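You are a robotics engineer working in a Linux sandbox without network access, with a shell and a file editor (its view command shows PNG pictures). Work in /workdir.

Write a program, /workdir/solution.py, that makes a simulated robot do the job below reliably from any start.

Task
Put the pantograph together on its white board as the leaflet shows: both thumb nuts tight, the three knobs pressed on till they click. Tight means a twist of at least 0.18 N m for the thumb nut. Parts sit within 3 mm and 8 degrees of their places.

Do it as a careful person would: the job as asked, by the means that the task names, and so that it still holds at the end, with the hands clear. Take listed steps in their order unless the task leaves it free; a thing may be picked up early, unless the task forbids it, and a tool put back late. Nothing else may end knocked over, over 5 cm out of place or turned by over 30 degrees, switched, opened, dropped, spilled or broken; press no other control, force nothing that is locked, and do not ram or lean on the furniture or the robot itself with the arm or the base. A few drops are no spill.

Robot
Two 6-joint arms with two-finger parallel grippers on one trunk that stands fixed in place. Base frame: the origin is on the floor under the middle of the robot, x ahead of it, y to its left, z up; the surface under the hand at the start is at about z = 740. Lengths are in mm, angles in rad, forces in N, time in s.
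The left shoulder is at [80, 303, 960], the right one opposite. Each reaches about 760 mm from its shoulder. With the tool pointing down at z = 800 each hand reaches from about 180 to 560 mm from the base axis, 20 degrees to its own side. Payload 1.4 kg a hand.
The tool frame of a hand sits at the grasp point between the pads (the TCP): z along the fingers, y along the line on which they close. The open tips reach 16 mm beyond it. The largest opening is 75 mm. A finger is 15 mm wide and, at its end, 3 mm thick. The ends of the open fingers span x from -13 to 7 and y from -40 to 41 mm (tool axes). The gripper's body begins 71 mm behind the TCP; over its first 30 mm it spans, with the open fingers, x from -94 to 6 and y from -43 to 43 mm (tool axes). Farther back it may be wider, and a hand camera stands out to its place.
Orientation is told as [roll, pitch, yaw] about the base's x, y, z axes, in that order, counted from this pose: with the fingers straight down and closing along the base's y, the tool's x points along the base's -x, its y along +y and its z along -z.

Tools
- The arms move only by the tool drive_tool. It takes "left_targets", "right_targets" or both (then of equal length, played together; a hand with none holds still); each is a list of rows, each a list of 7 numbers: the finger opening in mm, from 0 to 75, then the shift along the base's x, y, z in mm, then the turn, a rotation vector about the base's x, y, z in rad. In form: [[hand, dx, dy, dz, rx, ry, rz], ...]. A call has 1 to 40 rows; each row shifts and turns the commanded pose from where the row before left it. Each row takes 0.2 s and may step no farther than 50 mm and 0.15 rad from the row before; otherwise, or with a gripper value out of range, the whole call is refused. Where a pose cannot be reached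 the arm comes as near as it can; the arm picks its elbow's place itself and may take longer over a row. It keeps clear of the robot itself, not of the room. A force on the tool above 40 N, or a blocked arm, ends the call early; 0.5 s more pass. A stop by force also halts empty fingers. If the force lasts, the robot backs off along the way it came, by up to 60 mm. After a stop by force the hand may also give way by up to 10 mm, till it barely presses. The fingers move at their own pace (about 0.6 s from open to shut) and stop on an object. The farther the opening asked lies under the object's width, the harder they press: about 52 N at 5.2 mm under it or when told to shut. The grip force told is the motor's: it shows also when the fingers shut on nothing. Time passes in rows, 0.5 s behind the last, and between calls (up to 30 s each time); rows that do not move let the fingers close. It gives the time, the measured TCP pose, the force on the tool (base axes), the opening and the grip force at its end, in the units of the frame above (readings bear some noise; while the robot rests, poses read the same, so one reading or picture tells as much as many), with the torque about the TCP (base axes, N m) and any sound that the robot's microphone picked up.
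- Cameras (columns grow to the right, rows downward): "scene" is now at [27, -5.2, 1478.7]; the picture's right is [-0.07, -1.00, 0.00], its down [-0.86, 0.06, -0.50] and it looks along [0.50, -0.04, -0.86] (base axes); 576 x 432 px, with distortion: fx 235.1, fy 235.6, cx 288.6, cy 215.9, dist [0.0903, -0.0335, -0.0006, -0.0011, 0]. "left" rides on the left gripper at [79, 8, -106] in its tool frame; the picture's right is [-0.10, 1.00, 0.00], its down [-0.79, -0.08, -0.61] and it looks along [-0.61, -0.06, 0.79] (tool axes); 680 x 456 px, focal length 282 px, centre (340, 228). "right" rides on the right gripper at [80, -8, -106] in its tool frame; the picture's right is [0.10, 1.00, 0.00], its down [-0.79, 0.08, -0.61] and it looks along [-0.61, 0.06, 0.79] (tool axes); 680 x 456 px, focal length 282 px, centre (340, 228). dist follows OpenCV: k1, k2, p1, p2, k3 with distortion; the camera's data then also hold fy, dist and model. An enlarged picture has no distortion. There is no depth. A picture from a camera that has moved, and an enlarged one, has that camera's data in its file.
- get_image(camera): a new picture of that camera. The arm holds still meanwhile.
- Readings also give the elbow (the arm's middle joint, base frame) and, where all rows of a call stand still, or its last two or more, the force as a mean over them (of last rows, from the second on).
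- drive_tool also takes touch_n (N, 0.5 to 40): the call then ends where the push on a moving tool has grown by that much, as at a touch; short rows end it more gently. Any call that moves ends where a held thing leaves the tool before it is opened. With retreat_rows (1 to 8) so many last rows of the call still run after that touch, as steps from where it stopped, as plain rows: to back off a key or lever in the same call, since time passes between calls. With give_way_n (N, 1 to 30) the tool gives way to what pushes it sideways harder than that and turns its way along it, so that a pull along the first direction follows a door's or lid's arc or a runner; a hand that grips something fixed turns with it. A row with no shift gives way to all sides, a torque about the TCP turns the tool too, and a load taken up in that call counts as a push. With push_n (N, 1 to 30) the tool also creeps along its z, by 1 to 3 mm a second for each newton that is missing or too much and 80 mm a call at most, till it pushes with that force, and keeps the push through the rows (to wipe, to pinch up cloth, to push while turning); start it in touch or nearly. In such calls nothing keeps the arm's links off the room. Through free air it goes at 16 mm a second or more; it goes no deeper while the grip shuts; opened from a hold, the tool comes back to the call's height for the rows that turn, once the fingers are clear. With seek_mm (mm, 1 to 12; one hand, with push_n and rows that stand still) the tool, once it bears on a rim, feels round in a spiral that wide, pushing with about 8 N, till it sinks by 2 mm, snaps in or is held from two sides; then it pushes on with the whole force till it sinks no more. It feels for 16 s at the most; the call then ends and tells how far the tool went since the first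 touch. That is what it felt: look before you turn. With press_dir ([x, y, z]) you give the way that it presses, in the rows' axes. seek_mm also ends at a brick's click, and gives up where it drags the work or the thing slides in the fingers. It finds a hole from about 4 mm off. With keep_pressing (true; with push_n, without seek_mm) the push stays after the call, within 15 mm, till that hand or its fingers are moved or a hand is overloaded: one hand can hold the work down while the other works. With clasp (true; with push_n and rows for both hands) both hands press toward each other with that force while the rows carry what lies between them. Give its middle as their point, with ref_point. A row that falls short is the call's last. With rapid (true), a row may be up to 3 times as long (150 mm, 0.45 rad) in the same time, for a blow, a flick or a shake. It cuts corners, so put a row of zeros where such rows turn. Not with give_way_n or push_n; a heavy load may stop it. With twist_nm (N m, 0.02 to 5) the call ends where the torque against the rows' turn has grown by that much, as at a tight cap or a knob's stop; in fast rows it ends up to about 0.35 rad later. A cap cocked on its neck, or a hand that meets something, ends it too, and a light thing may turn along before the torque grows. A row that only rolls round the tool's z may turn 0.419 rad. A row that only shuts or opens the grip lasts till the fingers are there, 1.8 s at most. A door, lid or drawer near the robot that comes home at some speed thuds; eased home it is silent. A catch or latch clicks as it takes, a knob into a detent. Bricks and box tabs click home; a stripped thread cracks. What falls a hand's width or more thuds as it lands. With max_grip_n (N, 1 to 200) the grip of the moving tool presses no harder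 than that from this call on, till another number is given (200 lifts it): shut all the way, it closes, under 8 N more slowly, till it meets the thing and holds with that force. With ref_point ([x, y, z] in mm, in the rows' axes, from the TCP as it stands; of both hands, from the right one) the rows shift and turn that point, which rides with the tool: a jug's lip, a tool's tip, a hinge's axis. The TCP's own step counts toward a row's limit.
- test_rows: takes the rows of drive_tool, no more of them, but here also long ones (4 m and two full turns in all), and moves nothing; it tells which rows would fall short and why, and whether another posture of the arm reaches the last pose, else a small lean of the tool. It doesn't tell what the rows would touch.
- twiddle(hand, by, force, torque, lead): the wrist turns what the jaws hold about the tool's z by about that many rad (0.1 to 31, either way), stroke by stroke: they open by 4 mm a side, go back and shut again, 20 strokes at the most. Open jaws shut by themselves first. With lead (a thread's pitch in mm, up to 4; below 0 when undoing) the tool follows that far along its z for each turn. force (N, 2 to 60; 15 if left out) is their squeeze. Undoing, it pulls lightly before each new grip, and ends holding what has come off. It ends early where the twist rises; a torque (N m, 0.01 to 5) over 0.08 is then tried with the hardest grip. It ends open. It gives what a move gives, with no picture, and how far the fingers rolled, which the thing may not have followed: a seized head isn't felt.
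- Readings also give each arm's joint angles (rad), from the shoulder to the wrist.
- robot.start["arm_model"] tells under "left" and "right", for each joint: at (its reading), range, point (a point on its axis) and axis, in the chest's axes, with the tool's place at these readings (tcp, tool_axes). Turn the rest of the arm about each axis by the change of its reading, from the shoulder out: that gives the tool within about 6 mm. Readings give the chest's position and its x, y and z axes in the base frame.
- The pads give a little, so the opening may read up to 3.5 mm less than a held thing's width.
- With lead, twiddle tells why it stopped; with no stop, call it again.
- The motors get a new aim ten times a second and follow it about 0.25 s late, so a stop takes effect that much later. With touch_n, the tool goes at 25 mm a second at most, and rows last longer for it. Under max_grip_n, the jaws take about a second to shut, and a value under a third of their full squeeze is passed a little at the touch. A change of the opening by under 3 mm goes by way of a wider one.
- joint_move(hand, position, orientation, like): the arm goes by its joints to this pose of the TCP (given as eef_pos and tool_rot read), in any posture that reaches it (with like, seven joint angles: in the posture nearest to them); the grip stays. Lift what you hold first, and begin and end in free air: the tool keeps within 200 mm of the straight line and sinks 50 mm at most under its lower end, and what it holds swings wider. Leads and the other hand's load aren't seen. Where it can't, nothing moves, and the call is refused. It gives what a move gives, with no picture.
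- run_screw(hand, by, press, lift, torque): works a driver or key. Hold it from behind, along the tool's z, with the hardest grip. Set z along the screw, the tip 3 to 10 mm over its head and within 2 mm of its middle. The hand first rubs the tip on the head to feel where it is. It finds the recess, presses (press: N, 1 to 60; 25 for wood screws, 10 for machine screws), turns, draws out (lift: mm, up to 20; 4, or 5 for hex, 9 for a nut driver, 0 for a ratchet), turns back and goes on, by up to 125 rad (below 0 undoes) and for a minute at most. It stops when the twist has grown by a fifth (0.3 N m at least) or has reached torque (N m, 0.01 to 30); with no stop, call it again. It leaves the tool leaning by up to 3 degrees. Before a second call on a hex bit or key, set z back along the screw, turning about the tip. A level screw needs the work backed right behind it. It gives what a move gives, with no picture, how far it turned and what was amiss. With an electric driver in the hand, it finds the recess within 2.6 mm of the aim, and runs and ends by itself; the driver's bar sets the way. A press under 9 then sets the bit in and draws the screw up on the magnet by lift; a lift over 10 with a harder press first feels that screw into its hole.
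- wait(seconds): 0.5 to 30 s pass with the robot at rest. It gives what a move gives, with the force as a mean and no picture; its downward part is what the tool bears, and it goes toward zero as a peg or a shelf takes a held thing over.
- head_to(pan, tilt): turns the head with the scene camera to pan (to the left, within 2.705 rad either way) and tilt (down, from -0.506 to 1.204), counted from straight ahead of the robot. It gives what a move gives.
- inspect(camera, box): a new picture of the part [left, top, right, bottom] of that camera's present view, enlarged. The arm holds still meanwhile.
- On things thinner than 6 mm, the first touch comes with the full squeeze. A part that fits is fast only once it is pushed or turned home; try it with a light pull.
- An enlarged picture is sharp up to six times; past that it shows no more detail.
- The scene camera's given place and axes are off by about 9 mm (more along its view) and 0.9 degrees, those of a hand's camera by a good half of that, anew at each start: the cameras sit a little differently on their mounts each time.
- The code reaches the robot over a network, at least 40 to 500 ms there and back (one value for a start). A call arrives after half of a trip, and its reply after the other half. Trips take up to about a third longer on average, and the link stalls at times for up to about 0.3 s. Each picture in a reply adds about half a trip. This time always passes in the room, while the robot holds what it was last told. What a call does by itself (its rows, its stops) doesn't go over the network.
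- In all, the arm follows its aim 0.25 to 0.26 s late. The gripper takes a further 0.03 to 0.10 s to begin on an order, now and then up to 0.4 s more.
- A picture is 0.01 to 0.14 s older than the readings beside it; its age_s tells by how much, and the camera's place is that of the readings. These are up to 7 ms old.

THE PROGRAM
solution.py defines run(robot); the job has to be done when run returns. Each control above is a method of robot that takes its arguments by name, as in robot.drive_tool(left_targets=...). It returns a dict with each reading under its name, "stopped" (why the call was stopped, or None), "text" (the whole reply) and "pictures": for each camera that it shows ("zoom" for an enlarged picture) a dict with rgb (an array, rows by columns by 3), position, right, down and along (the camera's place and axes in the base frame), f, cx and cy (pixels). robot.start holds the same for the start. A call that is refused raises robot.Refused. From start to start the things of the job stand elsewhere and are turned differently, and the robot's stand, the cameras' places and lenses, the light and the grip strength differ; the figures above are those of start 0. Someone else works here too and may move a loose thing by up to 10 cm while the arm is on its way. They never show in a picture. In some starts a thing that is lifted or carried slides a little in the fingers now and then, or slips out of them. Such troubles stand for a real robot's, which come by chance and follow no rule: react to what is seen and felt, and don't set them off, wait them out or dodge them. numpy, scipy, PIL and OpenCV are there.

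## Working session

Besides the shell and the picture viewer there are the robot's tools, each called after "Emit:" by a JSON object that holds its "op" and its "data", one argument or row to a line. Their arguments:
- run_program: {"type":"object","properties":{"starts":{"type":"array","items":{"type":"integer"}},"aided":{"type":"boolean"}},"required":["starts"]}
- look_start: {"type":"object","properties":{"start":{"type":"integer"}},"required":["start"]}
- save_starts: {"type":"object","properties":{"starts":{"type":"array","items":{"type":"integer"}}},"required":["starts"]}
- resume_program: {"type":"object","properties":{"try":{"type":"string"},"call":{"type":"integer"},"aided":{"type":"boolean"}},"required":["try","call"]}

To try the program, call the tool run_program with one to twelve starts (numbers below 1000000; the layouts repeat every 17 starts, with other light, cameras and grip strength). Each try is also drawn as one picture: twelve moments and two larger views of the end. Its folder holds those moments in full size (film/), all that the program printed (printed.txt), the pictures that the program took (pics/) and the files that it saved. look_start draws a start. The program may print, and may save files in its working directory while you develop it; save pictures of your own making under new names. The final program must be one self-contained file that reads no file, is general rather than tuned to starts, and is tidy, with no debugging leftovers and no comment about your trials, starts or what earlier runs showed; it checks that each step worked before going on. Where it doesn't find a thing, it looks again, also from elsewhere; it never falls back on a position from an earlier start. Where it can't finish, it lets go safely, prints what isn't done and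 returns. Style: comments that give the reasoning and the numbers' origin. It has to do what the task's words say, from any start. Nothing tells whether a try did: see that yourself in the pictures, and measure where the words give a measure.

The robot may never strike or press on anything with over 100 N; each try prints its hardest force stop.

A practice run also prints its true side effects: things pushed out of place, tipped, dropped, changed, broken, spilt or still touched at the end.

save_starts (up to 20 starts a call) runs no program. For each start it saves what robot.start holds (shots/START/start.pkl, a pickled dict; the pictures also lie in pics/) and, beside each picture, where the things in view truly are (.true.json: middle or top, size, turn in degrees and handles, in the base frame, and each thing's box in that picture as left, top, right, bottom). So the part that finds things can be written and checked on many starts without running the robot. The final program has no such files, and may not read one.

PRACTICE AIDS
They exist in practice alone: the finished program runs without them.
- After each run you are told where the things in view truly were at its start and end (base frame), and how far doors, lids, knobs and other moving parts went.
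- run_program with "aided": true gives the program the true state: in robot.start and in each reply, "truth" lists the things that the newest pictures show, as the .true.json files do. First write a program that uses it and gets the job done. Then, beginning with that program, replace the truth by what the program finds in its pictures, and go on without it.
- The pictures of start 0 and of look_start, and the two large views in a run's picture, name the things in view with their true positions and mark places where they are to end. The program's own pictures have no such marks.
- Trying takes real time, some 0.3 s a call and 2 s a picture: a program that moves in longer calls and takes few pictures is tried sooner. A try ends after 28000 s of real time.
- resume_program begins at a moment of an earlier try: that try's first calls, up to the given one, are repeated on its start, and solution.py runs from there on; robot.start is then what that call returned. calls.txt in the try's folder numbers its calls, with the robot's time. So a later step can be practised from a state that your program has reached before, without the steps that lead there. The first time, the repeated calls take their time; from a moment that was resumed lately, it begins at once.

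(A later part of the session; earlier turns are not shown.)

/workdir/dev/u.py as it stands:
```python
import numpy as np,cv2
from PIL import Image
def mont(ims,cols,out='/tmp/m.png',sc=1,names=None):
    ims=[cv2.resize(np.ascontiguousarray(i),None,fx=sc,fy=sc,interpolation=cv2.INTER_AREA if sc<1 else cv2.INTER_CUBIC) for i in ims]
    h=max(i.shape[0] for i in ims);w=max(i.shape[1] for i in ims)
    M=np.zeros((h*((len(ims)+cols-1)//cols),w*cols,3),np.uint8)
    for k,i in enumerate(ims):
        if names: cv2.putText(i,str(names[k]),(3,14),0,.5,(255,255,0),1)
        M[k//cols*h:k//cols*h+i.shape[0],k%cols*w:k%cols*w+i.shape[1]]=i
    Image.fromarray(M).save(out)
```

View /tmp/m.png

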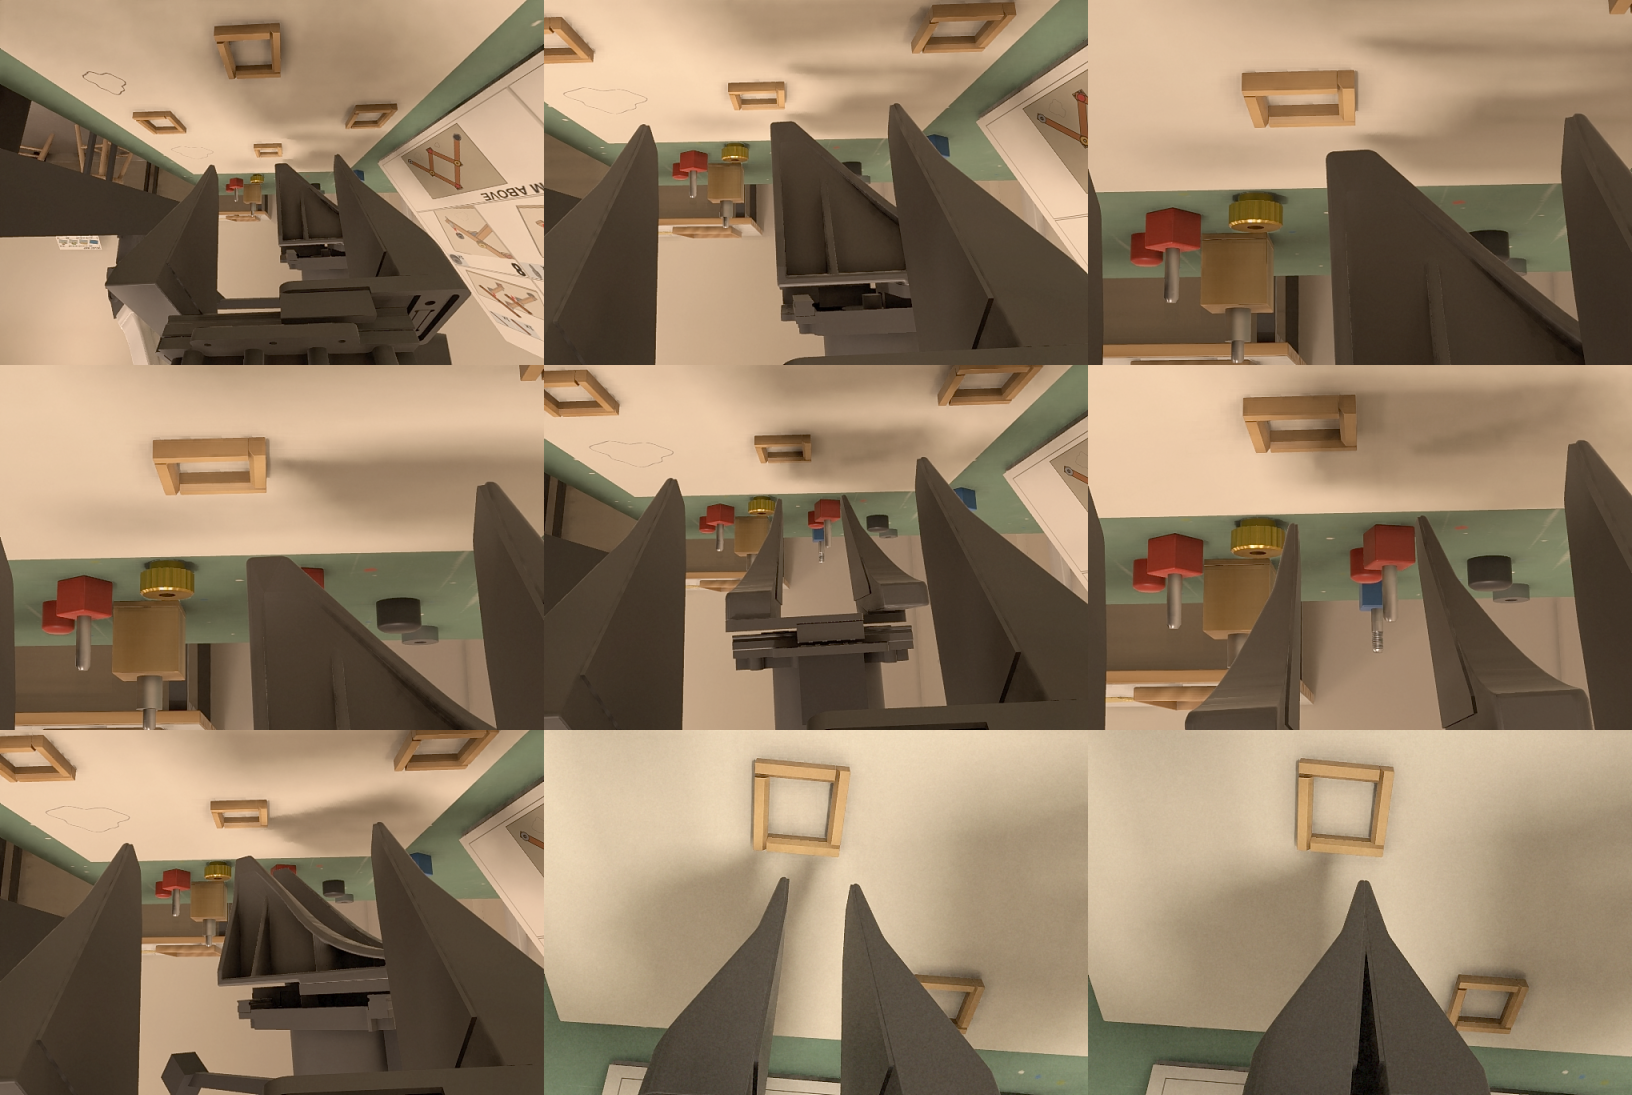

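View /tmp/m2.png

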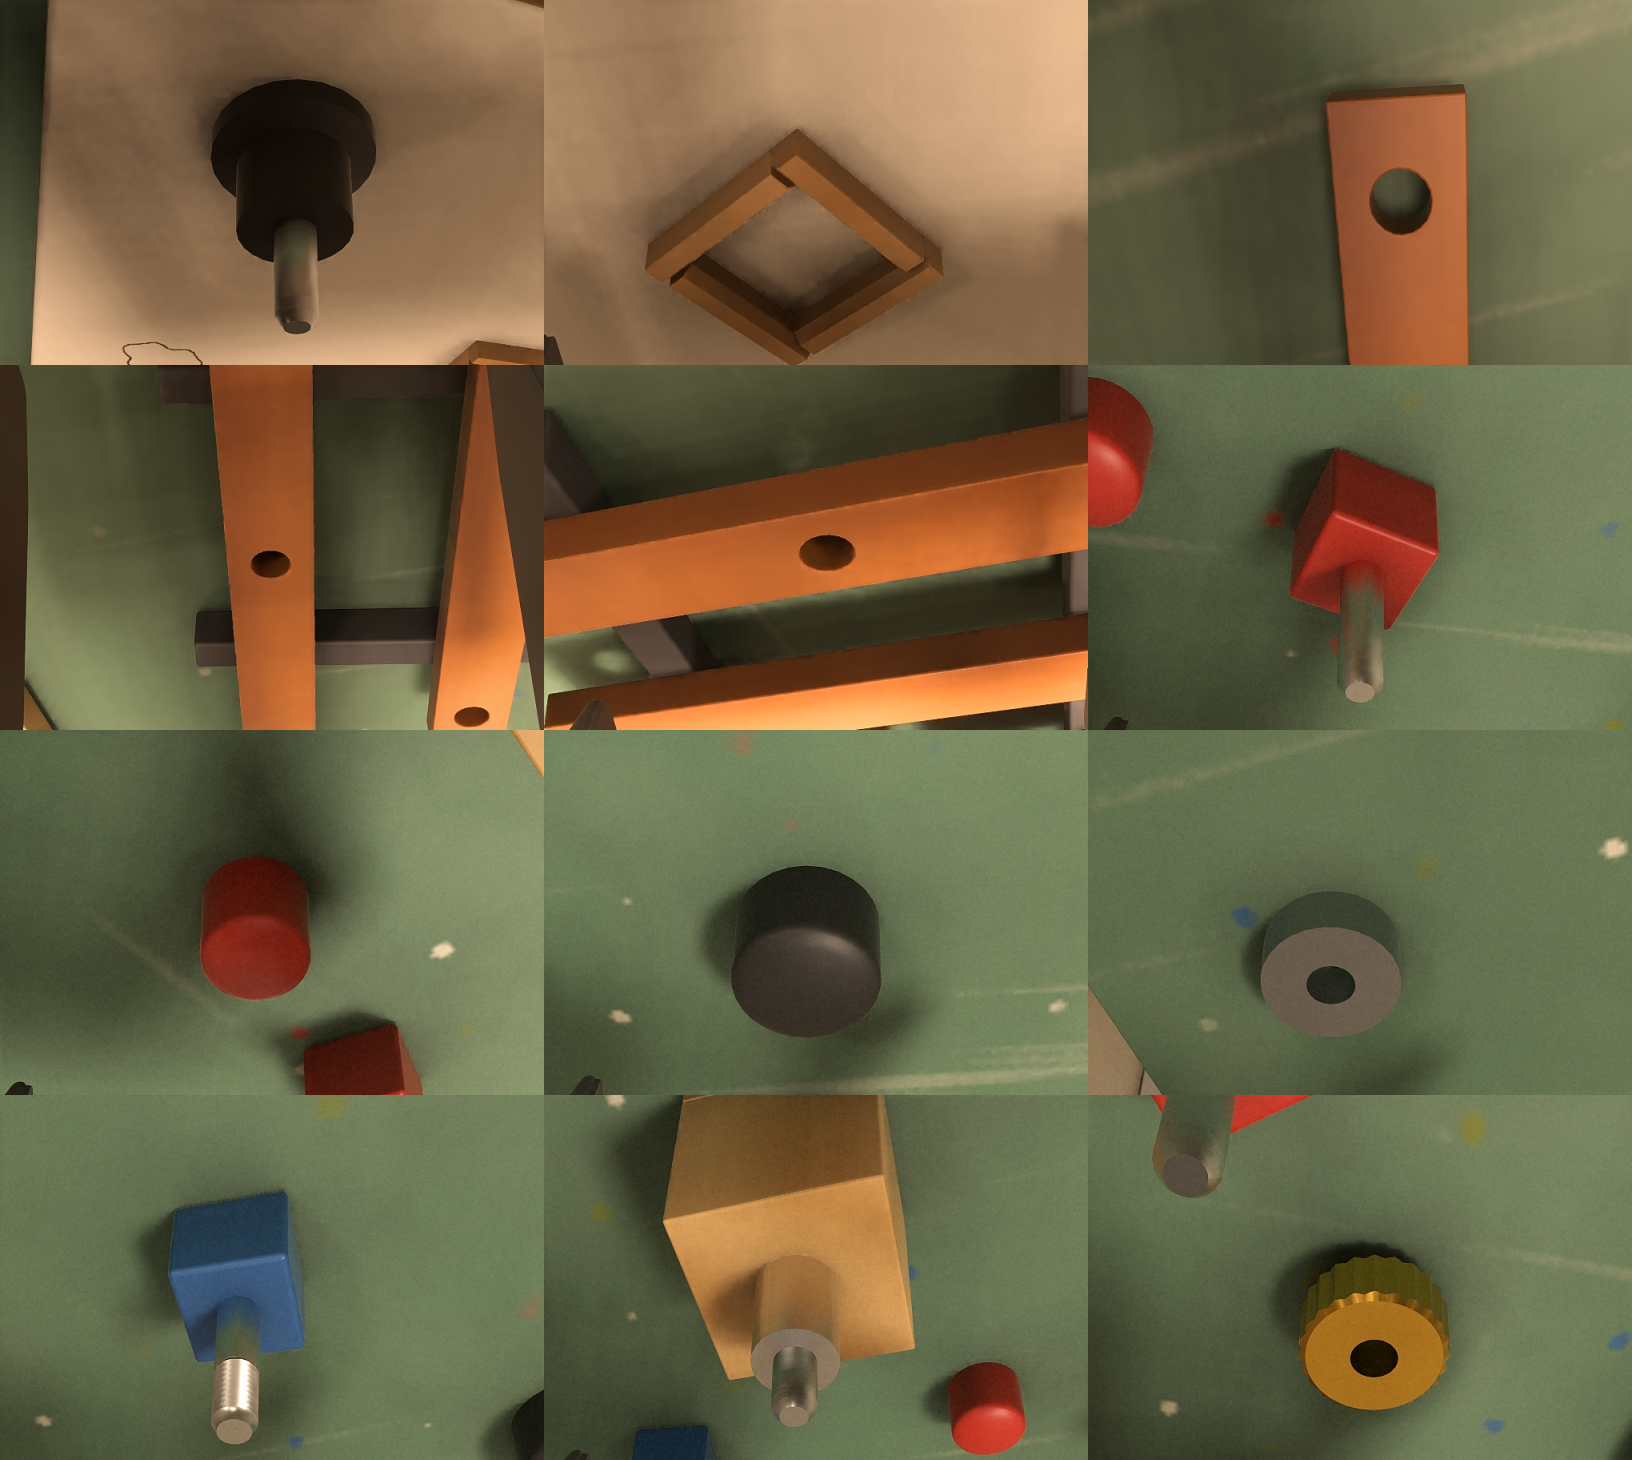

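```bash
cd /workdir/dev && cat > p1_geom.py <<'EOF'
"""Put the pantograph together on its white board, in the order of the leaflet.

The arms are soft and their readings are degrees off, while the parts fit to a millimetre. So all
is done by sight: the outlines of known shapes (board, fingers, parts) are fitted to the pictures.
The board serves as the target on which each arm is calibrated, and as the frame of all places:
origin in the middle of its top, x away from the robot, y to the left, z up. Lengths are in mm.
"""
import cv2
import numpy as np
from scipy.spatial import ConvexHull
from scipy.spatial.transform import Rotation

cv2.setNumThreads(1)
inv = np.linalg.inv
norm = np.linalg.norm


class Trouble(Exception):
    """A step did not work; the message says what was seen or felt."""


# ---------------------------------------------------------------------------------------------
# Poses (4 x 4 matrices)
# ---------------------------------------------------------------------------------------------

DOWN = np.diag([-1.0, 1.0, -1.0])       # the tool's axes with the fingers straight down


def rot(vector):
    return cv2.Rodrigues(np.asarray(vector, float))[0]


def rotvec(R):
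    return Rotation.from_matrix(R).as_rotvec()


def pose(p=(0, 0, 0), R=None):
    T = np.eye(4)
    T[:3, 3] = p
    if R is not None:
        T[:3, :3] = R
    return T


def upright(p, yaw=0.0):
    return pose(p, rot([0, 0, yaw]))


def apply(T, points):
    return np.asarray(points, float) @ T[:3, :3].T + T[:3, 3]


def moved(T, twist):
    """T shifted by twist[:3] and turned about its own origin by twist[3:], in the world's axes."""
    return pose(T[:3, 3] + twist[:3], rot(twist[3:]) @ T[:3, :3])


def gap(T, goal):
    """The twist that takes T to goal."""
    return np.r_[goal[:3, 3] - T[:3, 3], rotvec(goal[:3, :3] @ T[:3, :3].T)]


def raised(T, height):
    return pose([0, 0, height]) @ T


def yaw_of(T):
    return np.arctan2(T[1, 0], T[0, 0])


def tilt_of(T):
    return np.arccos(np.clip(T[2, 2], -1, 1))


def wrap(angle, period=2 * np.pi):
    return (angle + period / 2) % period - period / 2


def unit(v):
    return v / (norm(v, axis=-1, keepdims=True) + 1e-12)


EOF
cat > p2_solid.py <<'EOF'
# ---------------------------------------------------------------------------------------------
# Shapes
# ---------------------------------------------------------------------------------------------

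# How a material differs from all that may lie behind it, as weights on the step of log R, G, B
# across its outline. A step of logarithms is blind to exposure and colour cast. Steel mirrors its
# surroundings, so any step counts for it.
STEP = {
    "white": (0.5, 0, 0.5), "wood": (0.3, 0, -1), "dark": (-0.3, -0.4, -0.3), "red": (1, -1, 0),
    "blue": (-1, 0, 1), "orange": (1, -0.5, -0.5), "brass": (0.4, 0.6, -1), "any": (0, 0, 0),
}


class Solid:
    """A convex piece of a body. Without a colour it only hides other things."""

    def __init__(self, points, colour=None, spacing=1.2):
        self.points = np.asarray(points, float)
        self.colour, self.spacing = colour, spacing
        self.centre = self.points.mean(0)
        self.radius = norm(self.points - self.centre, axis=1).max()
        hull = ConvexHull(self.points)
        self.hides = hull.volume > 0.02 * hull.area         # a mere marking hides nothing
        self.faces = hull.equations
        self.planes = np.unique(self.faces.round(3), axis=0)
        face, corner = np.nonzero(hull.neighbors > np.arange(len(self.faces))[:, None])
        self.between = np.c_[face, hull.neighbors[face, corner]]
        self.ends = [self.points[hull.simplices[face, (corner + k) % 3]] for k in (1, 2)]

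    def outline(self, eye):
        """Points of the outline seen from eye, and the outward normals of the cone of sight."""
        facing = (self.faces[:, :3] @ eye + self.faces[:, 3] > 0)[self.between]
        rim = facing[:, 0] != facing[:, 1]
        a, b = self.ends[0][rim], self.ends[1][rim]
        if not len(a):
            return a, a
        across = unit(np.cross(self.centre - eye, [0.31, 0.53, 0.79]))
        middle = (a + b) / 2 - self.centre
        order = np.argsort(np.arctan2(middle @ across, middle @ unit(np.cross(across, self.centre - eye))))
        a, b = a[order], b[order]
        length = norm(b - a, axis=1)
        end = np.cumsum(length)
        s = np.arange(self.spacing / 2, end[-1], self.spacing)
        i = np.searchsorted(end, s)
        points = b[i] + (a[i] - b[i]) * ((end[i] - s) / length[i])[:, None]
        normals = unit(np.cross(points - eye, b[i] - a[i]))
        return points, normals * np.sign(((points - self.centre) * normals).sum(1))[:, None]

    def covers(self, points, eye):
        """Which of the points lie in or behind this solid."""
        ray = eye - points
        along = np.clip(((self.centre - points) * ray).sum(1) / (ray * ray).sum(1), 0, 1)
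        near = norm(points + along[:, None] * ray - self.centre, axis=1) < self.radius
        if near.any():
            height = points[near] @ self.planes[:, :3].T + self.planes[:, 3]
            rise = ray[near] @ self.planes[:, :3].T + 1e-9
            t = -height / rise
            near[near] = np.where(rise < 0, t, 0).max(1) < np.where(rise > 0, t, 1).min(1)
        return near


def lathe(profile, colour, spacing=1.2, at=(0, 0)):
    """A turned solid from its (radius, height) pairs."""
    a = np.linspace(0, 2 * np.pi, 36, endpoint=False)
    ring = np.c_[np.cos(a), np.sin(a)] * 1.0025             # the polygon's mean radius is then 1
    return Solid(np.vstack([np.c_[ring * r + at, np.full(36, z)] for r, z in profile]), colour, spacing)


def disc(radius, z, colour, spacing=1.2, at=(0, 0)):
    """A round marking on top of a solid: its upper rim, or the mouth of a hole."""
    return lathe([(radius, z), (radius, z + 0.02)], colour, spacing, at)


def box(half_x, half_y, z0, z1, colour, spacing=1.2, at=(0, 0), bevel=0.0):
    half = np.array([half_x, half_y, (z1 - z0) / 2])
    signs = np.array([(x, y, z) for x in (-1, 1) for y in (-1, 1) for z in (-1, 1)])
    points = np.vstack([signs * (half - bevel * (1 - axis)) for axis in np.eye(3)])
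    return Solid(np.unique(points, axis=0) + [*at, (z0 + z1) / 2], colour, spacing)


EOF
cat > p4_vision.py <<'EOF'
# ---------------------------------------------------------------------------------------------
# Fitting shapes to pictures
# ---------------------------------------------------------------------------------------------

class Picture:
    """A picture without distortion, with the pose of its camera (x right, y down, z ahead)."""

    def __init__(self, data, camera):
        self.rgb, self.f, self.camera = data["rgb"], data["f"], camera
        self.centre = np.array([data["cx"], data["cy"]]) - 0.5      # pixels' middles are whole numbers
        self.size = np.array(self.rgb.shape[1::-1])

    def project(self, points):
        """Pixels and depths of points."""
        local = (points - self.camera[:3, 3]) @ self.camera[:3, :3]
        return local[..., :2] / np.maximum(local[..., 2:], 1) * self.f + self.centre, local[..., 2]

    def holds(self, points, margin=4):
        pixels, depth = self.project(points)
        return (depth > 20) & (pixels > margin).all(-1) & (pixels < self.size - 1 - margin).all(-1)

    def on_plane(self, pixels, z):
        """Where the rays through these pixels reach the height z."""
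        rays = np.c_[(pixels - self.centre) / self.f, np.ones(len(pixels))] @ self.camera[:3, :3].T
        return self.camera[:3, 3] + rays * ((z - self.camera[2, 3]) / rays[:, 2:])

    def blurred(self, sigma):
        return cv2.GaussianBlur(self.rgb.astype(np.float32), (0, 0), sigma)


def told_camera(data):
    """The pose of a camera in the base frame, as the robot tells it."""
    axes = np.array([data["right"], data["down"], data["along"]]).T
    return pose(data["position"], Rotation.from_matrix(axes).as_matrix())


def sample(image, pixels):
    return cv2.remap(image, pixels.astype(np.float32), None, cv2.INTER_LINEAR, borderMode=cv2.BORDER_REPLICATE)


def hidden(points, eye, bodies):
    """Which points cannot be seen from eye for the bodies, given as (solids, pose) pairs."""
    covered = np.zeros(len(points), bool)
    for solids, T in bodies:
        back = inv(T)
        local, local_eye = apply(back, points), apply(back, eye)
        for solid in solids:
            if solid.hides:
                covered |= solid.covers(local, local_eye)
    return covered


class Edges:
    """The outline of a body that one picture should show."""

    def __init__(self, picture, solids, T, others):
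        self.picture = picture
        eye = picture.camera[:3, 3]
        local_eye = apply(inv(T), eye)
        drawn = [solid for solid in solids if solid.colour]
        outlines = [solid.outline(local_eye) for solid in drawn]
        points, normals = (np.vstack(column) for column in zip(*outlines))
        steps = np.vstack([np.tile(STEP[s.colour], (len(o[0]), 1)) for s, o in zip(drawn, outlines)])
        world = apply(T, points)
        keep = picture.holds(world)
        # An edge counts if no other piece of the body hides it, and no other body comes within 2 px.
        world, outward = world[keep], normals[keep] @ T[:3, :3].T
        margin = outward * (0.3 + 2 * picture.project(world)[1] / picture.f)[:, None]
        ahead = unit(eye - world)
        beside = np.vstack([world + margin + 2.5 * ahead, world - margin + 2.5 * ahead])
        keep[keep] = ~(hidden(world + 0.1 * outward + 0.6 * ahead, eye, [(solids, T)])
                       | hidden(beside, eye, others).reshape(2, -1).any(0))
        self.points, self.normals, self.steps = points[keep], normals[keep], steps[keep].astype(np.float32)

    def linear(self, T):
        """Pixels, their outward directions, and how far a twist of T moves them that way."""
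        world, normals = apply(T, self.points), self.normals @ T[:3, :3].T
        pixels, depth = self.picture.project(world)
        line = (normals @ self.picture.camera[:3, :3])[:, :2]
        gain = normals * (self.picture.f / np.maximum(depth * norm(line, axis=1), 1))[:, None]
        return pixels, unit(line), np.c_[gain, np.cross(world - T[:3, 3], gain)]

    @staticmethod
    def contrast(inside, outside, steps):
        step = np.log((inside + 12) / (outside + 12))       # 12 grey levels keep dark noise down
        return np.where(steps.any(-1), (step * steps).sum(-1), 0.5 * norm(step, axis=-1))

    def rate(self, T, twists, reach):
        """For each twist of T, how well the colours reach px to both sides of the outline agree."""
        some = slice(None, None, len(self.points) // 120 + 1)
        outward = self.linear(T)[1][some] * reach
        turns = Rotation.from_rotvec(twists[:, 3:]).as_matrix() @ T[:3, :3]
        world = self.points[some] @ turns.transpose(0, 2, 1) + (T[:3, 3] + twists[:, :3])[:, None]
        pixels = self.picture.project(world)[0]
        image = self.picture.blurred(min(reach / 2, 3))
        contrast = self.contrast(sample(image, pixels - outward), sample(image, pixels + outward), self.steps[some])
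        return np.tanh(contrast / 0.35).clip(-0.2, 1).mean(1) * len(self.points)

    def search(self, T, reach):
        """For each point the offset (px) of the best edge within reach, its worth (0 to 1), its row of gains."""
        pixels, outward, gains = self.linear(T)
        s = np.arange(-int(reach) - 3, int(reach) + 4)
        lines = pixels[:, None] + outward[:, None] * s[None, :, None]
        along = (outward[:, ::-1] * [1.5, -1.5])[:, None]
        image = self.picture.blurred(0.7)
        profile = sum(sample(image, lines + k * along) for k in (-1, 0, 1)) / 3
        slope = norm(profile[:, 2:] - profile[:, :-2], axis=2)
        before, here, after = slope[:, :-2], slope[:, 1:-1], slope[:, 2:]
        contrast = self.contrast(profile[:, :-4], profile[:, 4:], self.steps[:, None])
        worth = np.tanh(np.maximum(contrast - 0.03, 0) / 0.15) * (here >= before) * (here > after)
        offset = s[2:-2] + 0.5 * (before - after) / np.minimum(before - 2 * here + after, -1e-6)
        best = (worth * np.exp(-0.5 * (s[2:-2] / reach) ** 2)).argmax(1)
        rows = np.arange(len(best))
        return offset[rows, best] * (worth[rows, best] > 0), worth[rows, best], gains


class Fit:
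    """The pose T of a body, fitted to pictures.

    guess is trusted as far as spread says: standard deviations of a twist, or a matrix whose
    columns are such twists. others are the bodies that may hide it. support is the share of its
    visible outline on which an edge was found, count the number of points of that outline, and
    doubt the standard deviations that remain.
    """

    def __init__(self, pictures, solids, guess, spread, others=()):
        self.spread = np.diag(spread) if np.ndim(spread) == 1 else spread
        self.T, self.guess, self.support, self.count = guess, guess, 0.0, 0
        self.doubt = norm(self.spread, axis=1)
        self.x = np.zeros(self.spread.shape[1])             # the answer in units of the spread
        for stage in (self.roughly, self.finely, self.finely):
            edges = [Edges(picture, solids, self.T, others) for picture in pictures]
            self.edges = [e for e in edges if len(e.points)]
            if sum(len(e.points) for e in self.edges) < 12:
                self.support = 0.0
                break
            stage()

    def take(self, x):
        self.x, self.T = x, moved(self.guess, self.spread @ x)

    def roughly(self):
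        """Draw poses at random, ever closer round the best ones, till they agree to a pixel or two."""
        random = np.random.default_rng(0)
        gains = np.vstack([e.linear(self.guess)[2] for e in self.edges]) @ self.spread
        best, scatter = np.zeros((1, len(self.x))), np.eye(len(self.x)) * 1.2
        for _ in range(7):
            blur = np.sqrt(((gains @ scatter) ** 2).sum(1).mean())
            if blur < 1.2:
                break
            draws = best[random.integers(len(best), size=500)] + random.normal(size=(500, len(self.x))) @ scatter.T
            draws = np.vstack([best, draws])
            reach = np.clip(blur / 3, 1.5, 10)
            score = sum(e.rate(self.guess, draws @ self.spread.T, reach) for e in self.edges) / len(gains)
            best = draws[np.argsort(0.002 * (draws ** 2).sum(1) - score)[:14]]
            scatter = np.linalg.cholesky(0.5 * np.cov(best.T) + 0.04 * scatter @ scatter.T)
        self.take(best[0])

    def finely(self):
        """Robust least squares on the nearest edges."""
        for reach in (5, 2.5) if self.count == 0 else (2.5,):
            offset, worth, gains = (np.concatenate(c) for c in zip(*(e.search(self.T, reach) for e in self.edges)))
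            # The shapes are true to about 0.1 mm, an edge is found to about 0.3 px.
            noise = np.hypot(0.3, 0.1 * norm(gains[:, :3], axis=1))
            A, step = gains @ self.spread, np.zeros(len(self.x))
            for width in (reach / 2, reach / 4, 0, 0):
                miss = (offset - A @ step) / np.maximum(width, noise)
                weight = worth / (1 + miss ** 2) / (2 * noise) ** 2     # neighbours err alike: count one in four
                normal = A.T @ (A * weight[:, None]) + np.eye(len(step))
                step = np.linalg.solve(normal, A.T @ (weight * offset) - self.x)
            self.take(self.x + step)
        self.found = (worth > 0.15) & (abs(offset - A @ step) < 2.5 * noise)
        self.support, self.count = self.found.mean(), len(offset)
        self.covariance = self.spread @ inv(normal) @ self.spread.T
        self.doubt = np.sqrt(np.diag(self.covariance))


def spread_about(T, frame, deviations):
    """The spread of T if it shifts along and turns about the axes of another frame."""
    axes = frame[:3, :3]
    lever = np.cross(axes.T, T[:3, 3] - frame[:3, 3]).T
    return np.block([[axes, lever], [np.zeros((3, 3)), axes]]) * deviations


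EOF
cat > g0.py <<'EOF'
import pickle
for f in('p1_geom','p2_solid','p4_vision'): exec(open(f'/workdir/dev/{f}.py').read())
from u import mont
np.set_printoptions(precision=2,suppress=True,linewidth=200)
def draw(fit,k=0,gam=.7):
    e=fit.edges[k]; im=(255*(e.picture.rgb/255)**gam).astype(np.uint8); o=sum(len(x.points) for x in fit.edges[:k])
    for u,g in zip(e.linear(fit.T)[0],fit.found[o:]): cv2.circle(im,tuple(int(v*16) for v in u),16,(0,255,0) if g else (255,0,255),-1,cv2.LINE_AA,4)
    return im
def shape_fit(build,g0,sd,views,iters=5):
    """views: list of [pictures, guess, spread, others, extra]; joint fit of shape parameters"""
    g0=np.array(g0,float);sd=np.array(sd,float);g=g0.copy();fits=[None]*len(views)
    for it in range(iters):
        H=np.eye(len(g));b=-(g-g0)/sd; cache={}
        for vi,(pics,guess,spread,others,*ex) in enumerate(views):
            key=tuple(ex)
            if key not in cache: cache[key]=(build(g,*ex),[build(g+np.eye(len(g))[k]*.02,*ex) for k in range(len(g))])
            S,Sd=cache[key]
            if fits[vi] is None: F=fits[vi]=Fit(pics,S,guess,spread,others)
            F=fits[vi]; F.edges=[Edges(p,S,F.T,others) for p in pics]; F.count=0; F.finely()
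            reach=[14,9,5,3,3,3,3,3][it]
            off,wo,G=(np.concatenate(c) for c in zip(*(e.search(F.T,reach) for e in F.edges)))
            P=np.vstack([e.points for e in F.edges]);N=np.vstack([e.normals for e in F.edges])
            sup=lambda S:np.array([(N@s.points.T).max(1)-(N*P).sum(1) for s in S])
            s0=sup(S); own=(abs(s0)+np.array([np.maximum((P@s.faces[:,:3].T+s.faces[:,3]).max(1),0) for s in S])).argmin(0); r=np.arange(len(P))
            k=norm(G[:,:3],axis=1)
            B=np.array([(sup(x)-s0)[own,r]/.02 for x in Sd]).T*k[:,None]*sd; A=G@F.spread
            w=wo/(1+(off/(reach/4))**2)/.7**2
            Haa=A.T@(A*w[:,None])+np.eye(A.shape[1]); Hba=B.T@(A*w[:,None]); K=Hba@inv(Haa)
            H+=B.T@(B*w[:,None])-K@Hba.T; b+=B.T@(w*off)-K@(A.T@(w*off)-F.x)
        if it<iters-1: g+=np.linalg.solve(H,b)*sd
    return g,np.sqrt(np.diag(inv(H)))*sd,fits
EOF
cat > g1.py <<'EOF'
from g0 import *
L=pickle.load(open('../runs/006_start3/log.pkl','rb'))
def view(tag,k,px,zc,base,yaw,sy=.05):
    d=L[tag]['z'][k]; p=Picture(d,told_camera(d)); P=p.on_plane(np.array([px])/.8,zc)[0]
    return [[p],upright([P[0],P[1],base],np.radians(yaw)),np.array([2,2,3,.03,.03,sy]),()]
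pin=lambda r,z0,z1,rt,h:[lathe([(r,z0),(r,z1-h),((r*1.3+rt*.7)/2,z1-h/2),(rt,z1)],'any'),disc(rt,z1,'any')]
jobs={
'pfoot':(lambda g:[box(11,11,0,g[0],'red',bevel=g[1]),box(10.7,10.7,g[0],g[0]+.02,'any')]+pin(g[2],g[0],g[3],g[4],g[5]),[18,.4,4,49,2.5,3],[1,.2,.2,.3,.5,1],[view('pfoot',0,(275,200),758,740,-107)]),
'tfoot':(lambda g:[box(11,11,0,g[0],'blue',bevel=g[1]),box(10.7,10.7,g[0],g[0]+.02,'any')]+pin(g[2],g[0],g[3],g[4],g[5]),[18,.4,4,50,3,2],[1,.2,.2,.3,.5,1],[view('tfoot',0,(237,215),758,740,84)]),
'knob':(lambda g:[lathe([(g[0],0),(g[0],g[1]),(g[0]*.85,g[2]),(g[0]*.5,g[3]),(.1,18)],'red')],[10,15,17,17.8],[.05,1,1,.3],[view('knob',0,(256,197),749,740,0,.001)]),
'aknob':(lambda g:[lathe([(g[0],0),(g[0],g[1]),(g[0]*.85,g[2]),(g[0]*.5,g[3]),(.1,18)],'dark')],[13.5,15,17,17.8],[.05,1,1,.3],[view('aknob',0,(262,220),749,740,0,.001)]),
'ring':(lambda g:[lathe([(g[0],0),(g[0],g[1])],'any'),disc(g[0],g[1],'any'),disc(g[2],g[1],'dark')],[13,10,4.5],[.05,.3,.5],[view('ring',0,(243,255),750,740,0,.001)]),
'nut':(lambda g:[lathe([(g[0]-.6,g[1]),(g[0],g[1]+.8),(g[0],15.2),(g[2],16)],'brass'),disc(g[2],16,'any'),disc(g[3],16,'dark')],[13.2,4,12.5,4.2],[.05,1,.5,.5],[view('nut',0,(286,263),756,740,0,.001)]),
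'post':(lambda g:[lathe([(g[0],0),(g[0],g[1])],'dark'),lathe([(g[2],g[1]),(g[2],g[3])],'dark')]+pin(4,g[3],g[4],2.5,3),[17,5,11,22,42],[2,2,2,3,3],[view('post',0,(295,222),772,750,0,.001)]),
'lead':(lambda g:[box(20,20,0,44,'orange',2,bevel=.3),box(19.8,19.8,44,44.02,'any',2),lathe([(g[0],44),(g[0],g[1])],'any'),disc(g[0],g[1],'any')]+pin(g[2],g[1],g[3],g[4],3),[8,63,4,77,2.5],[.2,3,.3,.5,.5],[view('lead',0,(252,190),784,740,-90)]),
'bar':(lambda g:[box(g[0],10,0,g[1],'orange',bevel=g[4]),box(g[0]-.2,9.8,g[1],g[1]+.02,'any')]+[disc(g[2],g[1],'dark',.8,at=(x*g[3],0)) for x in(-1,0,1)],[136.2,9,4.7,122.3,.3],[.1,.3,.3,1,.1],[view('bar2',0,(283,187),761,752,-11)]),
}
v=view('bar1',0,(313,201),761,752,-11,.02); v[1]=v[1]@pose([122.3,0,0]); d=L['bar1']['z'][1]; v[0].append(Picture(d,told_camera(d))); jobs['bar'][3].append(v)
ims=[]
for n,(b,g,sd,vs) in jobs.items():
    g,e,F=shape_fit(b,g,sd,vs)
    print(n,g,e,[(round(f.support,2),gap(f.guess,f.T)*[1,1,1,57,57,57]) for f in F]); im=draw(F[-1]); c=F[-1].edges[0].linear(F[-1].T)[0].mean(0).astype(int); x=np.clip(c[0]-170,0,340); ims.append(im[:,x:x+340])
mont(ims,5)
EOF
rm -f /tmp/m*.png; export OMP_NUM_THREADS=1; time python3 g1.py
```

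```text
pfoot [19.74  0.56  4.09 48.89  2.4   2.91] [0.1  0.05 0.02 0.17 0.06 0.37] [(np.float64(0.86), array([ 2.28, -0.17, -0.57, -0.63, -0.98, -0.29]))]
tfoot [19.36  0.67  3.95 50.25  2.95  2.51] [0.1  0.05 0.02 0.17 0.03 0.36] [(np.float64(0.94), array([-1.33,  0.49,  1.95, -2.24, -2.93, -0.42]))]
knob [10.   15.66 17.28 17.8 ] [0.04 0.09 0.08 0.3 ] [(np.float64(1.0), array([ 1.8 ,  1.33, -0.51, -0.72, -1.46,  0.  ]))]
aknob [13.47 15.81 17.94 17.8 ] [0.05 0.11 0.1  0.3 ] [(np.float64(0.96), array([ 2.21, -0.3 ,  0.02, -1.14, -0.91,  0.  ]))]
ring [13.01 10.03  4.52] [0.05 0.08 0.03] [(np.float64(0.95), array([-0.95,  0.05,  1.47, -1.89, -2.28,  0.  ]))]
nut [13.22  4.5  12.3   4.25] [0.05 0.1  0.05 0.03] [(np.float64(0.9), array([-2.5 , -0.71,  3.41, -0.19, -1.84, -0.  ]))]
post [15.78  5.94 10.82 21.3  40.57] [0.09 0.08 0.07 0.13 0.25] [(np.float64(0.87), array([-2.05,  7.73,  8.42,  3.47, -1.4 ,  0.  ]))]
lead [ 7.91 64.66  3.96 77.7   2.46] [0.02 0.05 0.02 0.07 0.04] [(np.float64(0.92), array([ 1.51, -0.96,  2.  , -1.82, -2.91,  0.53]))]
bar [135.58   8.97   4.62 121.59   0.21] [0.08 0.1  0.01 0.08 0.02] [(np.float64(1.0), array([-1.21, -2.18,  2.44,  2.81,  0.13, -2.54])), (np.float64(1.0), array([-2.44, -5.64,  3.51,  0.09, -0.45, -2.81]))]
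real	0m2.337s
user	0m2.165s
sys	0m0.104s
```

View /tmp/m.png

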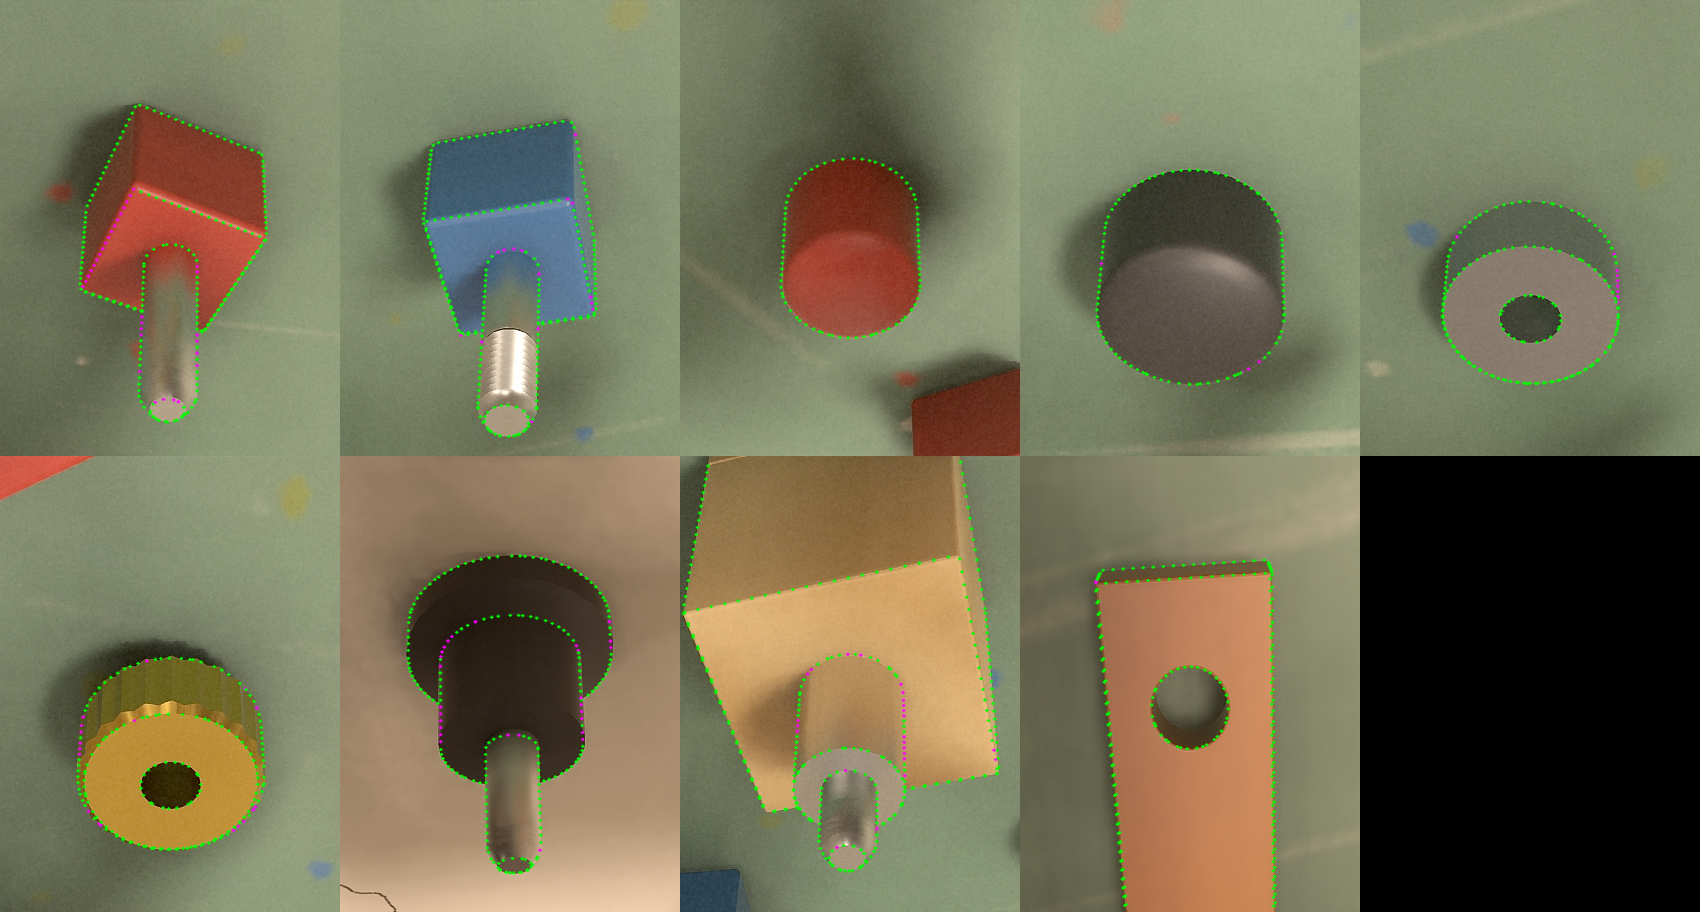

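```bash
cd /workdir/dev && cat > g2.py <<'EOF'
from g0 import *
L=pickle.load(open('../runs/006_start3/log.pkl','rb'))
def board(g):
    x0,dx,dy,outer,inner,h,ci,ch,rb,hb,rm,hm,top,th,bev=g
    S=[box(135-bev,195-bev,-.02,0,'white',5),box(135,195,-th,-bev,'any',12)]
    for c in [(x0,0),(x0+dx,dy),(x0+dx,-dy),(x0+2*dx,0)]:
        for k in range(4):
            P=np.array([(x,y*s,z) for x,y,z in[(outer,outer,0),(outer,outer,h),(inner+ci,inner+ci+.5,h),(inner,inner+.5,h-ch),(inner,inner+.5,0)] for s in(-1,1)])
            S.append(Solid(apply(upright([*c,0],k*np.pi/2),P),'wood',2.5))
    a=(x0,2*dy)
    S+=[lathe([(rb,0),(rb,hb)],'dark',2,a),lathe([(rm,hb),(rm,hm)],'dark',2,a),lathe([(4,hm),(4,top-3),(3.45,top-1.5),(2.4,top)],'any',2,a)]
    return S
g0=[-88,94.42,77.83,16.6,11.6,6,2.5,2.5,16,5,11,20,40,14,.3]
sd=[.2,.2,.2,.3,.3,1,1,1,.5,1,.5,1,1,1.5,.3]
def finger(g,w):
    Z=[16,14.5,8,0,-15,-30,-45,g[0]]; xf=np.r_[g[1]-1.2,np.interp(Z[1:],[-65,16],[g[2],g[1]])]; yi=np.interp(Z,[-65,16],[g[4],g[3]])
    xb=g[5:13]; yf=np.r_[g[13]-.3,np.interp(Z[1:],[-65,16],[g[14],g[13]])]; yb=g[15:23]
    S=[]
    for s in(-1,1):
        sec=[[(xf[i],s*(w/2+yi[i]),z),(xb[i],s*(w/2+yi[i]),z),(xf[i],s*(w/2+yf[i]+g[23+i]),z),(xb[i],s*(w/2+yb[i]),z)] for i,z in enumerate(Z)]
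        S+=[Solid(sum(sec[a:b+1],[]),'dark',1.5) for a,b in[(0,2),(2,3),(3,4),(4,5),(5,6),(6,7)]]
    S.append(box(50,60,-120,g[0]+.5,None,at=(-44,0)))
    return S
f0=np.r_[-65,7,8,0,3,[-2,-4,-10,-18,-32,-50,-72,-88],2.5,24,[2.5,2.5,3,4,6,9,15,24],[0]*8]
fs=np.r_[3,.3,1,.2,1,[1,1,2,2,3,4,5,5],.5,3,[.5,.5,1,1,2,2,3,3],[.2,.2,1,2,2,2,2,.5]]
MN={'left':pose([79.4,7.9,-106.9],rot([-.4963,-.548,1.6018])),'right':pose([79.4,-7.8,-106.4],rot([-.5335,-.484,1.4155]))}
if __name__=='__main__':
    out=pickle.load(open('fix5b.pkl','rb')); V=[]; Fg=finger(f0,75)
    fat=[Solid(np.vstack([s.points+d for d in 4*np.vstack([np.eye(3),-np.eye(3)])])) for s in Fg]
    for st in(3,12):
        D=pickle.load(open(f'../runs/005_start{st}/log.pkl','rb'))
        for r,l in list(zip(out[st]['res'],D['log']))[::3]:
            if r['good']>.85: V.append([[Picture(l['pic'],r['C'])],np.eye(4),np.array([1,1,1,.005,.005,.005]),[(fat,r['C']@inv(MN[r['side']]))]])
    B=pose([347,-10,754]); S=board(g0); cams={}
    for tag in['post','pocket','side75','side0','side_y0.6','side_y1.57','own75','own40','own20','own0','own_y0.6','own_y1.57']:
        e=L[tag]; sd_='right' if 'own' in tag else 'left'; C=inv(B)@told_camera(e['full']); Tt=C@inv(MN[sd_]); oth=[(finger(f0,e['r'][sd_+'_width']),Tt)]
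        F=Fit([Picture(e['full'],C)],S,np.eye(4),spread_about(np.eye(4),C,[6,6,6,.04,.04,.04]),oth)
        C=inv(F.T)@C; cams[tag]=(len(V),C)
        V.append([[Picture(d,C) for d in e['z']+[e['full']]],np.eye(4),np.array([1,1,1,.005,.005,.005]),[(oth[0][0],C@inv(MN[sd_]))]]); print(tag,round(F.support,2),gap(np.eye(4),F.T)[3:]*57)
    g,e,F=shape_fit(board,g0,sd,V,6)
    print(g,e,np.array([f.support for f in F]),sep='\n')
    pickle.dump({t:inv(F[i].T)@C for t,(i,C) in cams.items()},open('cams6.pkl','wb'))
    mont([draw(F[cams[t][0]],k) for t,k in[('post',0),('pocket',0),('side75',1),('own75',1)]],2)
EOF
rm -f /tmp/m*.png; export OMP_NUM_THREADS=1; time python3 g2.py
```

```text
post 0.7 [ 0.2  -2.59 -1.71]
pocket 0.79 [ 0.37 -1.64 -2.36]
side75 0.8 [-0.56 -3.03 -1.85]
side0 0.82 [-0.56 -3.04 -1.85]
side_y0.6 0.81 [-0.55 -3.04 -1.84]
side_y1.57 0.79 [-0.55 -3.04 -1.82]
own75 0.79 [ 1.05 -2.51  0.34]
own40 0.82 [ 1.06 -2.5   0.36]
own20 0.79 [ 1.09 -2.52  0.35]
own0 0.81 [ 1.1  -2.54  0.35]
own_y0.6 0.78 [ 1.31 -2.46  0.09]
own_y1.57 0.85 [ 1.59 -2.21  0.43]
[-88.19  94.45  77.8   16.58  11.48   5.63   4.69   1.88  15.67   5.15  10.59  20.72  40.51  10.17  -0.02]
[0.02 0.01 0.01 0.01 0.01 0.02 0.02 0.03 0.02 0.07 0.03 0.05 0.06 0.14 0.02]
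[0.79 0.89 0.82 0.84 0.87 0.86 0.83 0.89 0.82 0.86 0.85 0.86 0.85 0.87 0.85 0.87 0.88 0.85 0.87 0.85 0.8  0.9  0.89 0.88 0.88 0.88 0.86 0.72 0.87 0.84 0.88 0.84 0.74 0.91 0.81 0.82 0.85 0.91 0.91
 0.92 0.92 0.86 0.86 0.8  0.84 0.86 0.81 0.77 0.88 0.83 0.76 0.79 0.74 0.75 0.82 0.81 0.81 0.84 0.82 0.83 0.79 0.81 0.82 0.82 0.81 0.79]
real	0m20.418s
user	0m17.443s
sys	0m2.902s
```

View /tmp/m.png

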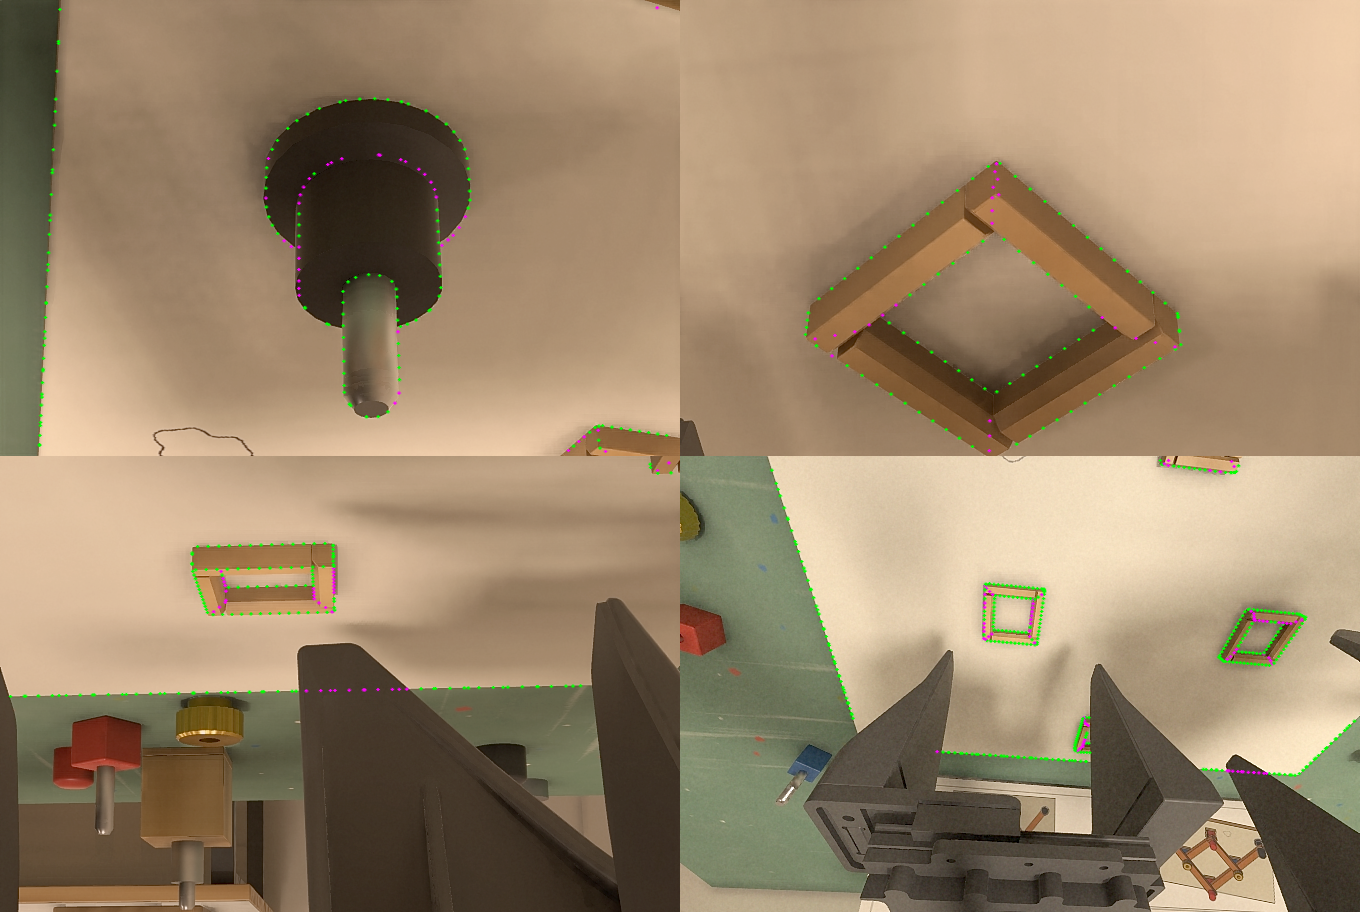

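```bash
cd /workdir/dev && cat > g3.py <<'EOF'
from g2 import *
cams=pickle.load(open('cams6.pkl','rb'))
pin=lambda r,z0,z1,rt,h:[lathe([(r,z0),(r,z1-h),((r*1.3+rt*.7)/2,z1-h/2),(rt,z1)],'any')]
foot=[box(11,11,0,20,'red',bevel=.55)]+pin(4,20,49,2.4,3)
for tag in('side0','side_y1.57'):
  for P,y in(([269,-304],35),([385,-292],-107)):
    F=Fit([Picture(L[tag]['z'][1],cams[tag])],foot,upright([P[0]-347,P[1]+10,-12],np.radians(y)),np.array([.6,.6,2,.001,.001,.02])); print(F.T[:3,3],F.support)
V=[]
def rel(own,tag): return MN['right']@inv(cams[own])@cams[tag]
for own,side in(('own75','side75'),('own0','side0'),('own_y0.6','side_y0.6'),('own_y1.57','side_y1.57')):
    w=L[own]['r']['right_width']; print(w)
    Tl=rel(own,side)@inv(MN['left']); 
    fat=[Solid(np.vstack([s.points+d for d in 7*np.vstack([np.eye(3),-np.eye(3)])])) for s in finger(f0,75)]
    V.append([[Picture(d,rel(own,side)) for d in L[side]['z']]+[Picture(d,MN['right']) for d in L[own]['z']+[L[own]['full']]],np.eye(4),np.array([3,3,3,.008,.008,.008]),[(fat,Tl)],round(w,1)])
p=V[1][0][1]; print(p.camera[:3,3])
def onY(p,px,y):
    r=np.c_[(np.array(px)/.8-p.centre)/p.f,np.ones(len(px))]@p.camera[:3,:3].T; return p.camera[:3,3]+r*((y-p.camera[1,3])/r[:,1:2])
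print(onY(p,[(248,194),(288,192),(350,250),(420,308),(492,362),(254,362)],2))
print(onY(V[0][0][0],[(227,123),(247,122),(234,270)],39),onY(V[0][0][0],[(235,275),(235,287)],62))
mont([draw(Fit(v[0],finger(f0,v[4]),v[1],v[2],v[3]),k) for v,k in[(V[0],0),(V[3],0),(V[0],3),(V[1],2)]],2)
EOF
rm -f /tmp/m*.png; export OMP_NUM_THREADS=1; time python3 g3.py
```

```text
[ -78.46 -294.13  -13.53] 0.7950310559006211
[  38.25 -281.95  -13.54] 0.1411042944785276
[ -78.48 -294.16  -13.51] 0.7453416149068323
[  38.32 -282.34  -13.68] 0.7300613496932515
75.0
0.0
40.0
40.0
[ -0.97 258.58 -51.29]
[[  0.46   2.    19.54]
 [-11.31   2.    19.46]
 [-28.06   2.     1.07]
 [-46.46   2.   -16.79]
 [-64.9    2.   -32.95]
 [  1.35   2.   -29.58]]
[[  0.2   39.    20.1 ]
 [-10.01  39.    19.96]
 [  0.86  39.   -52.84]] [[  0.12  62.   -54.57]
 [  0.41  62.   -59.46]]
real	0m1.965s
user	0m1.742s
sys	0m0.134s
```

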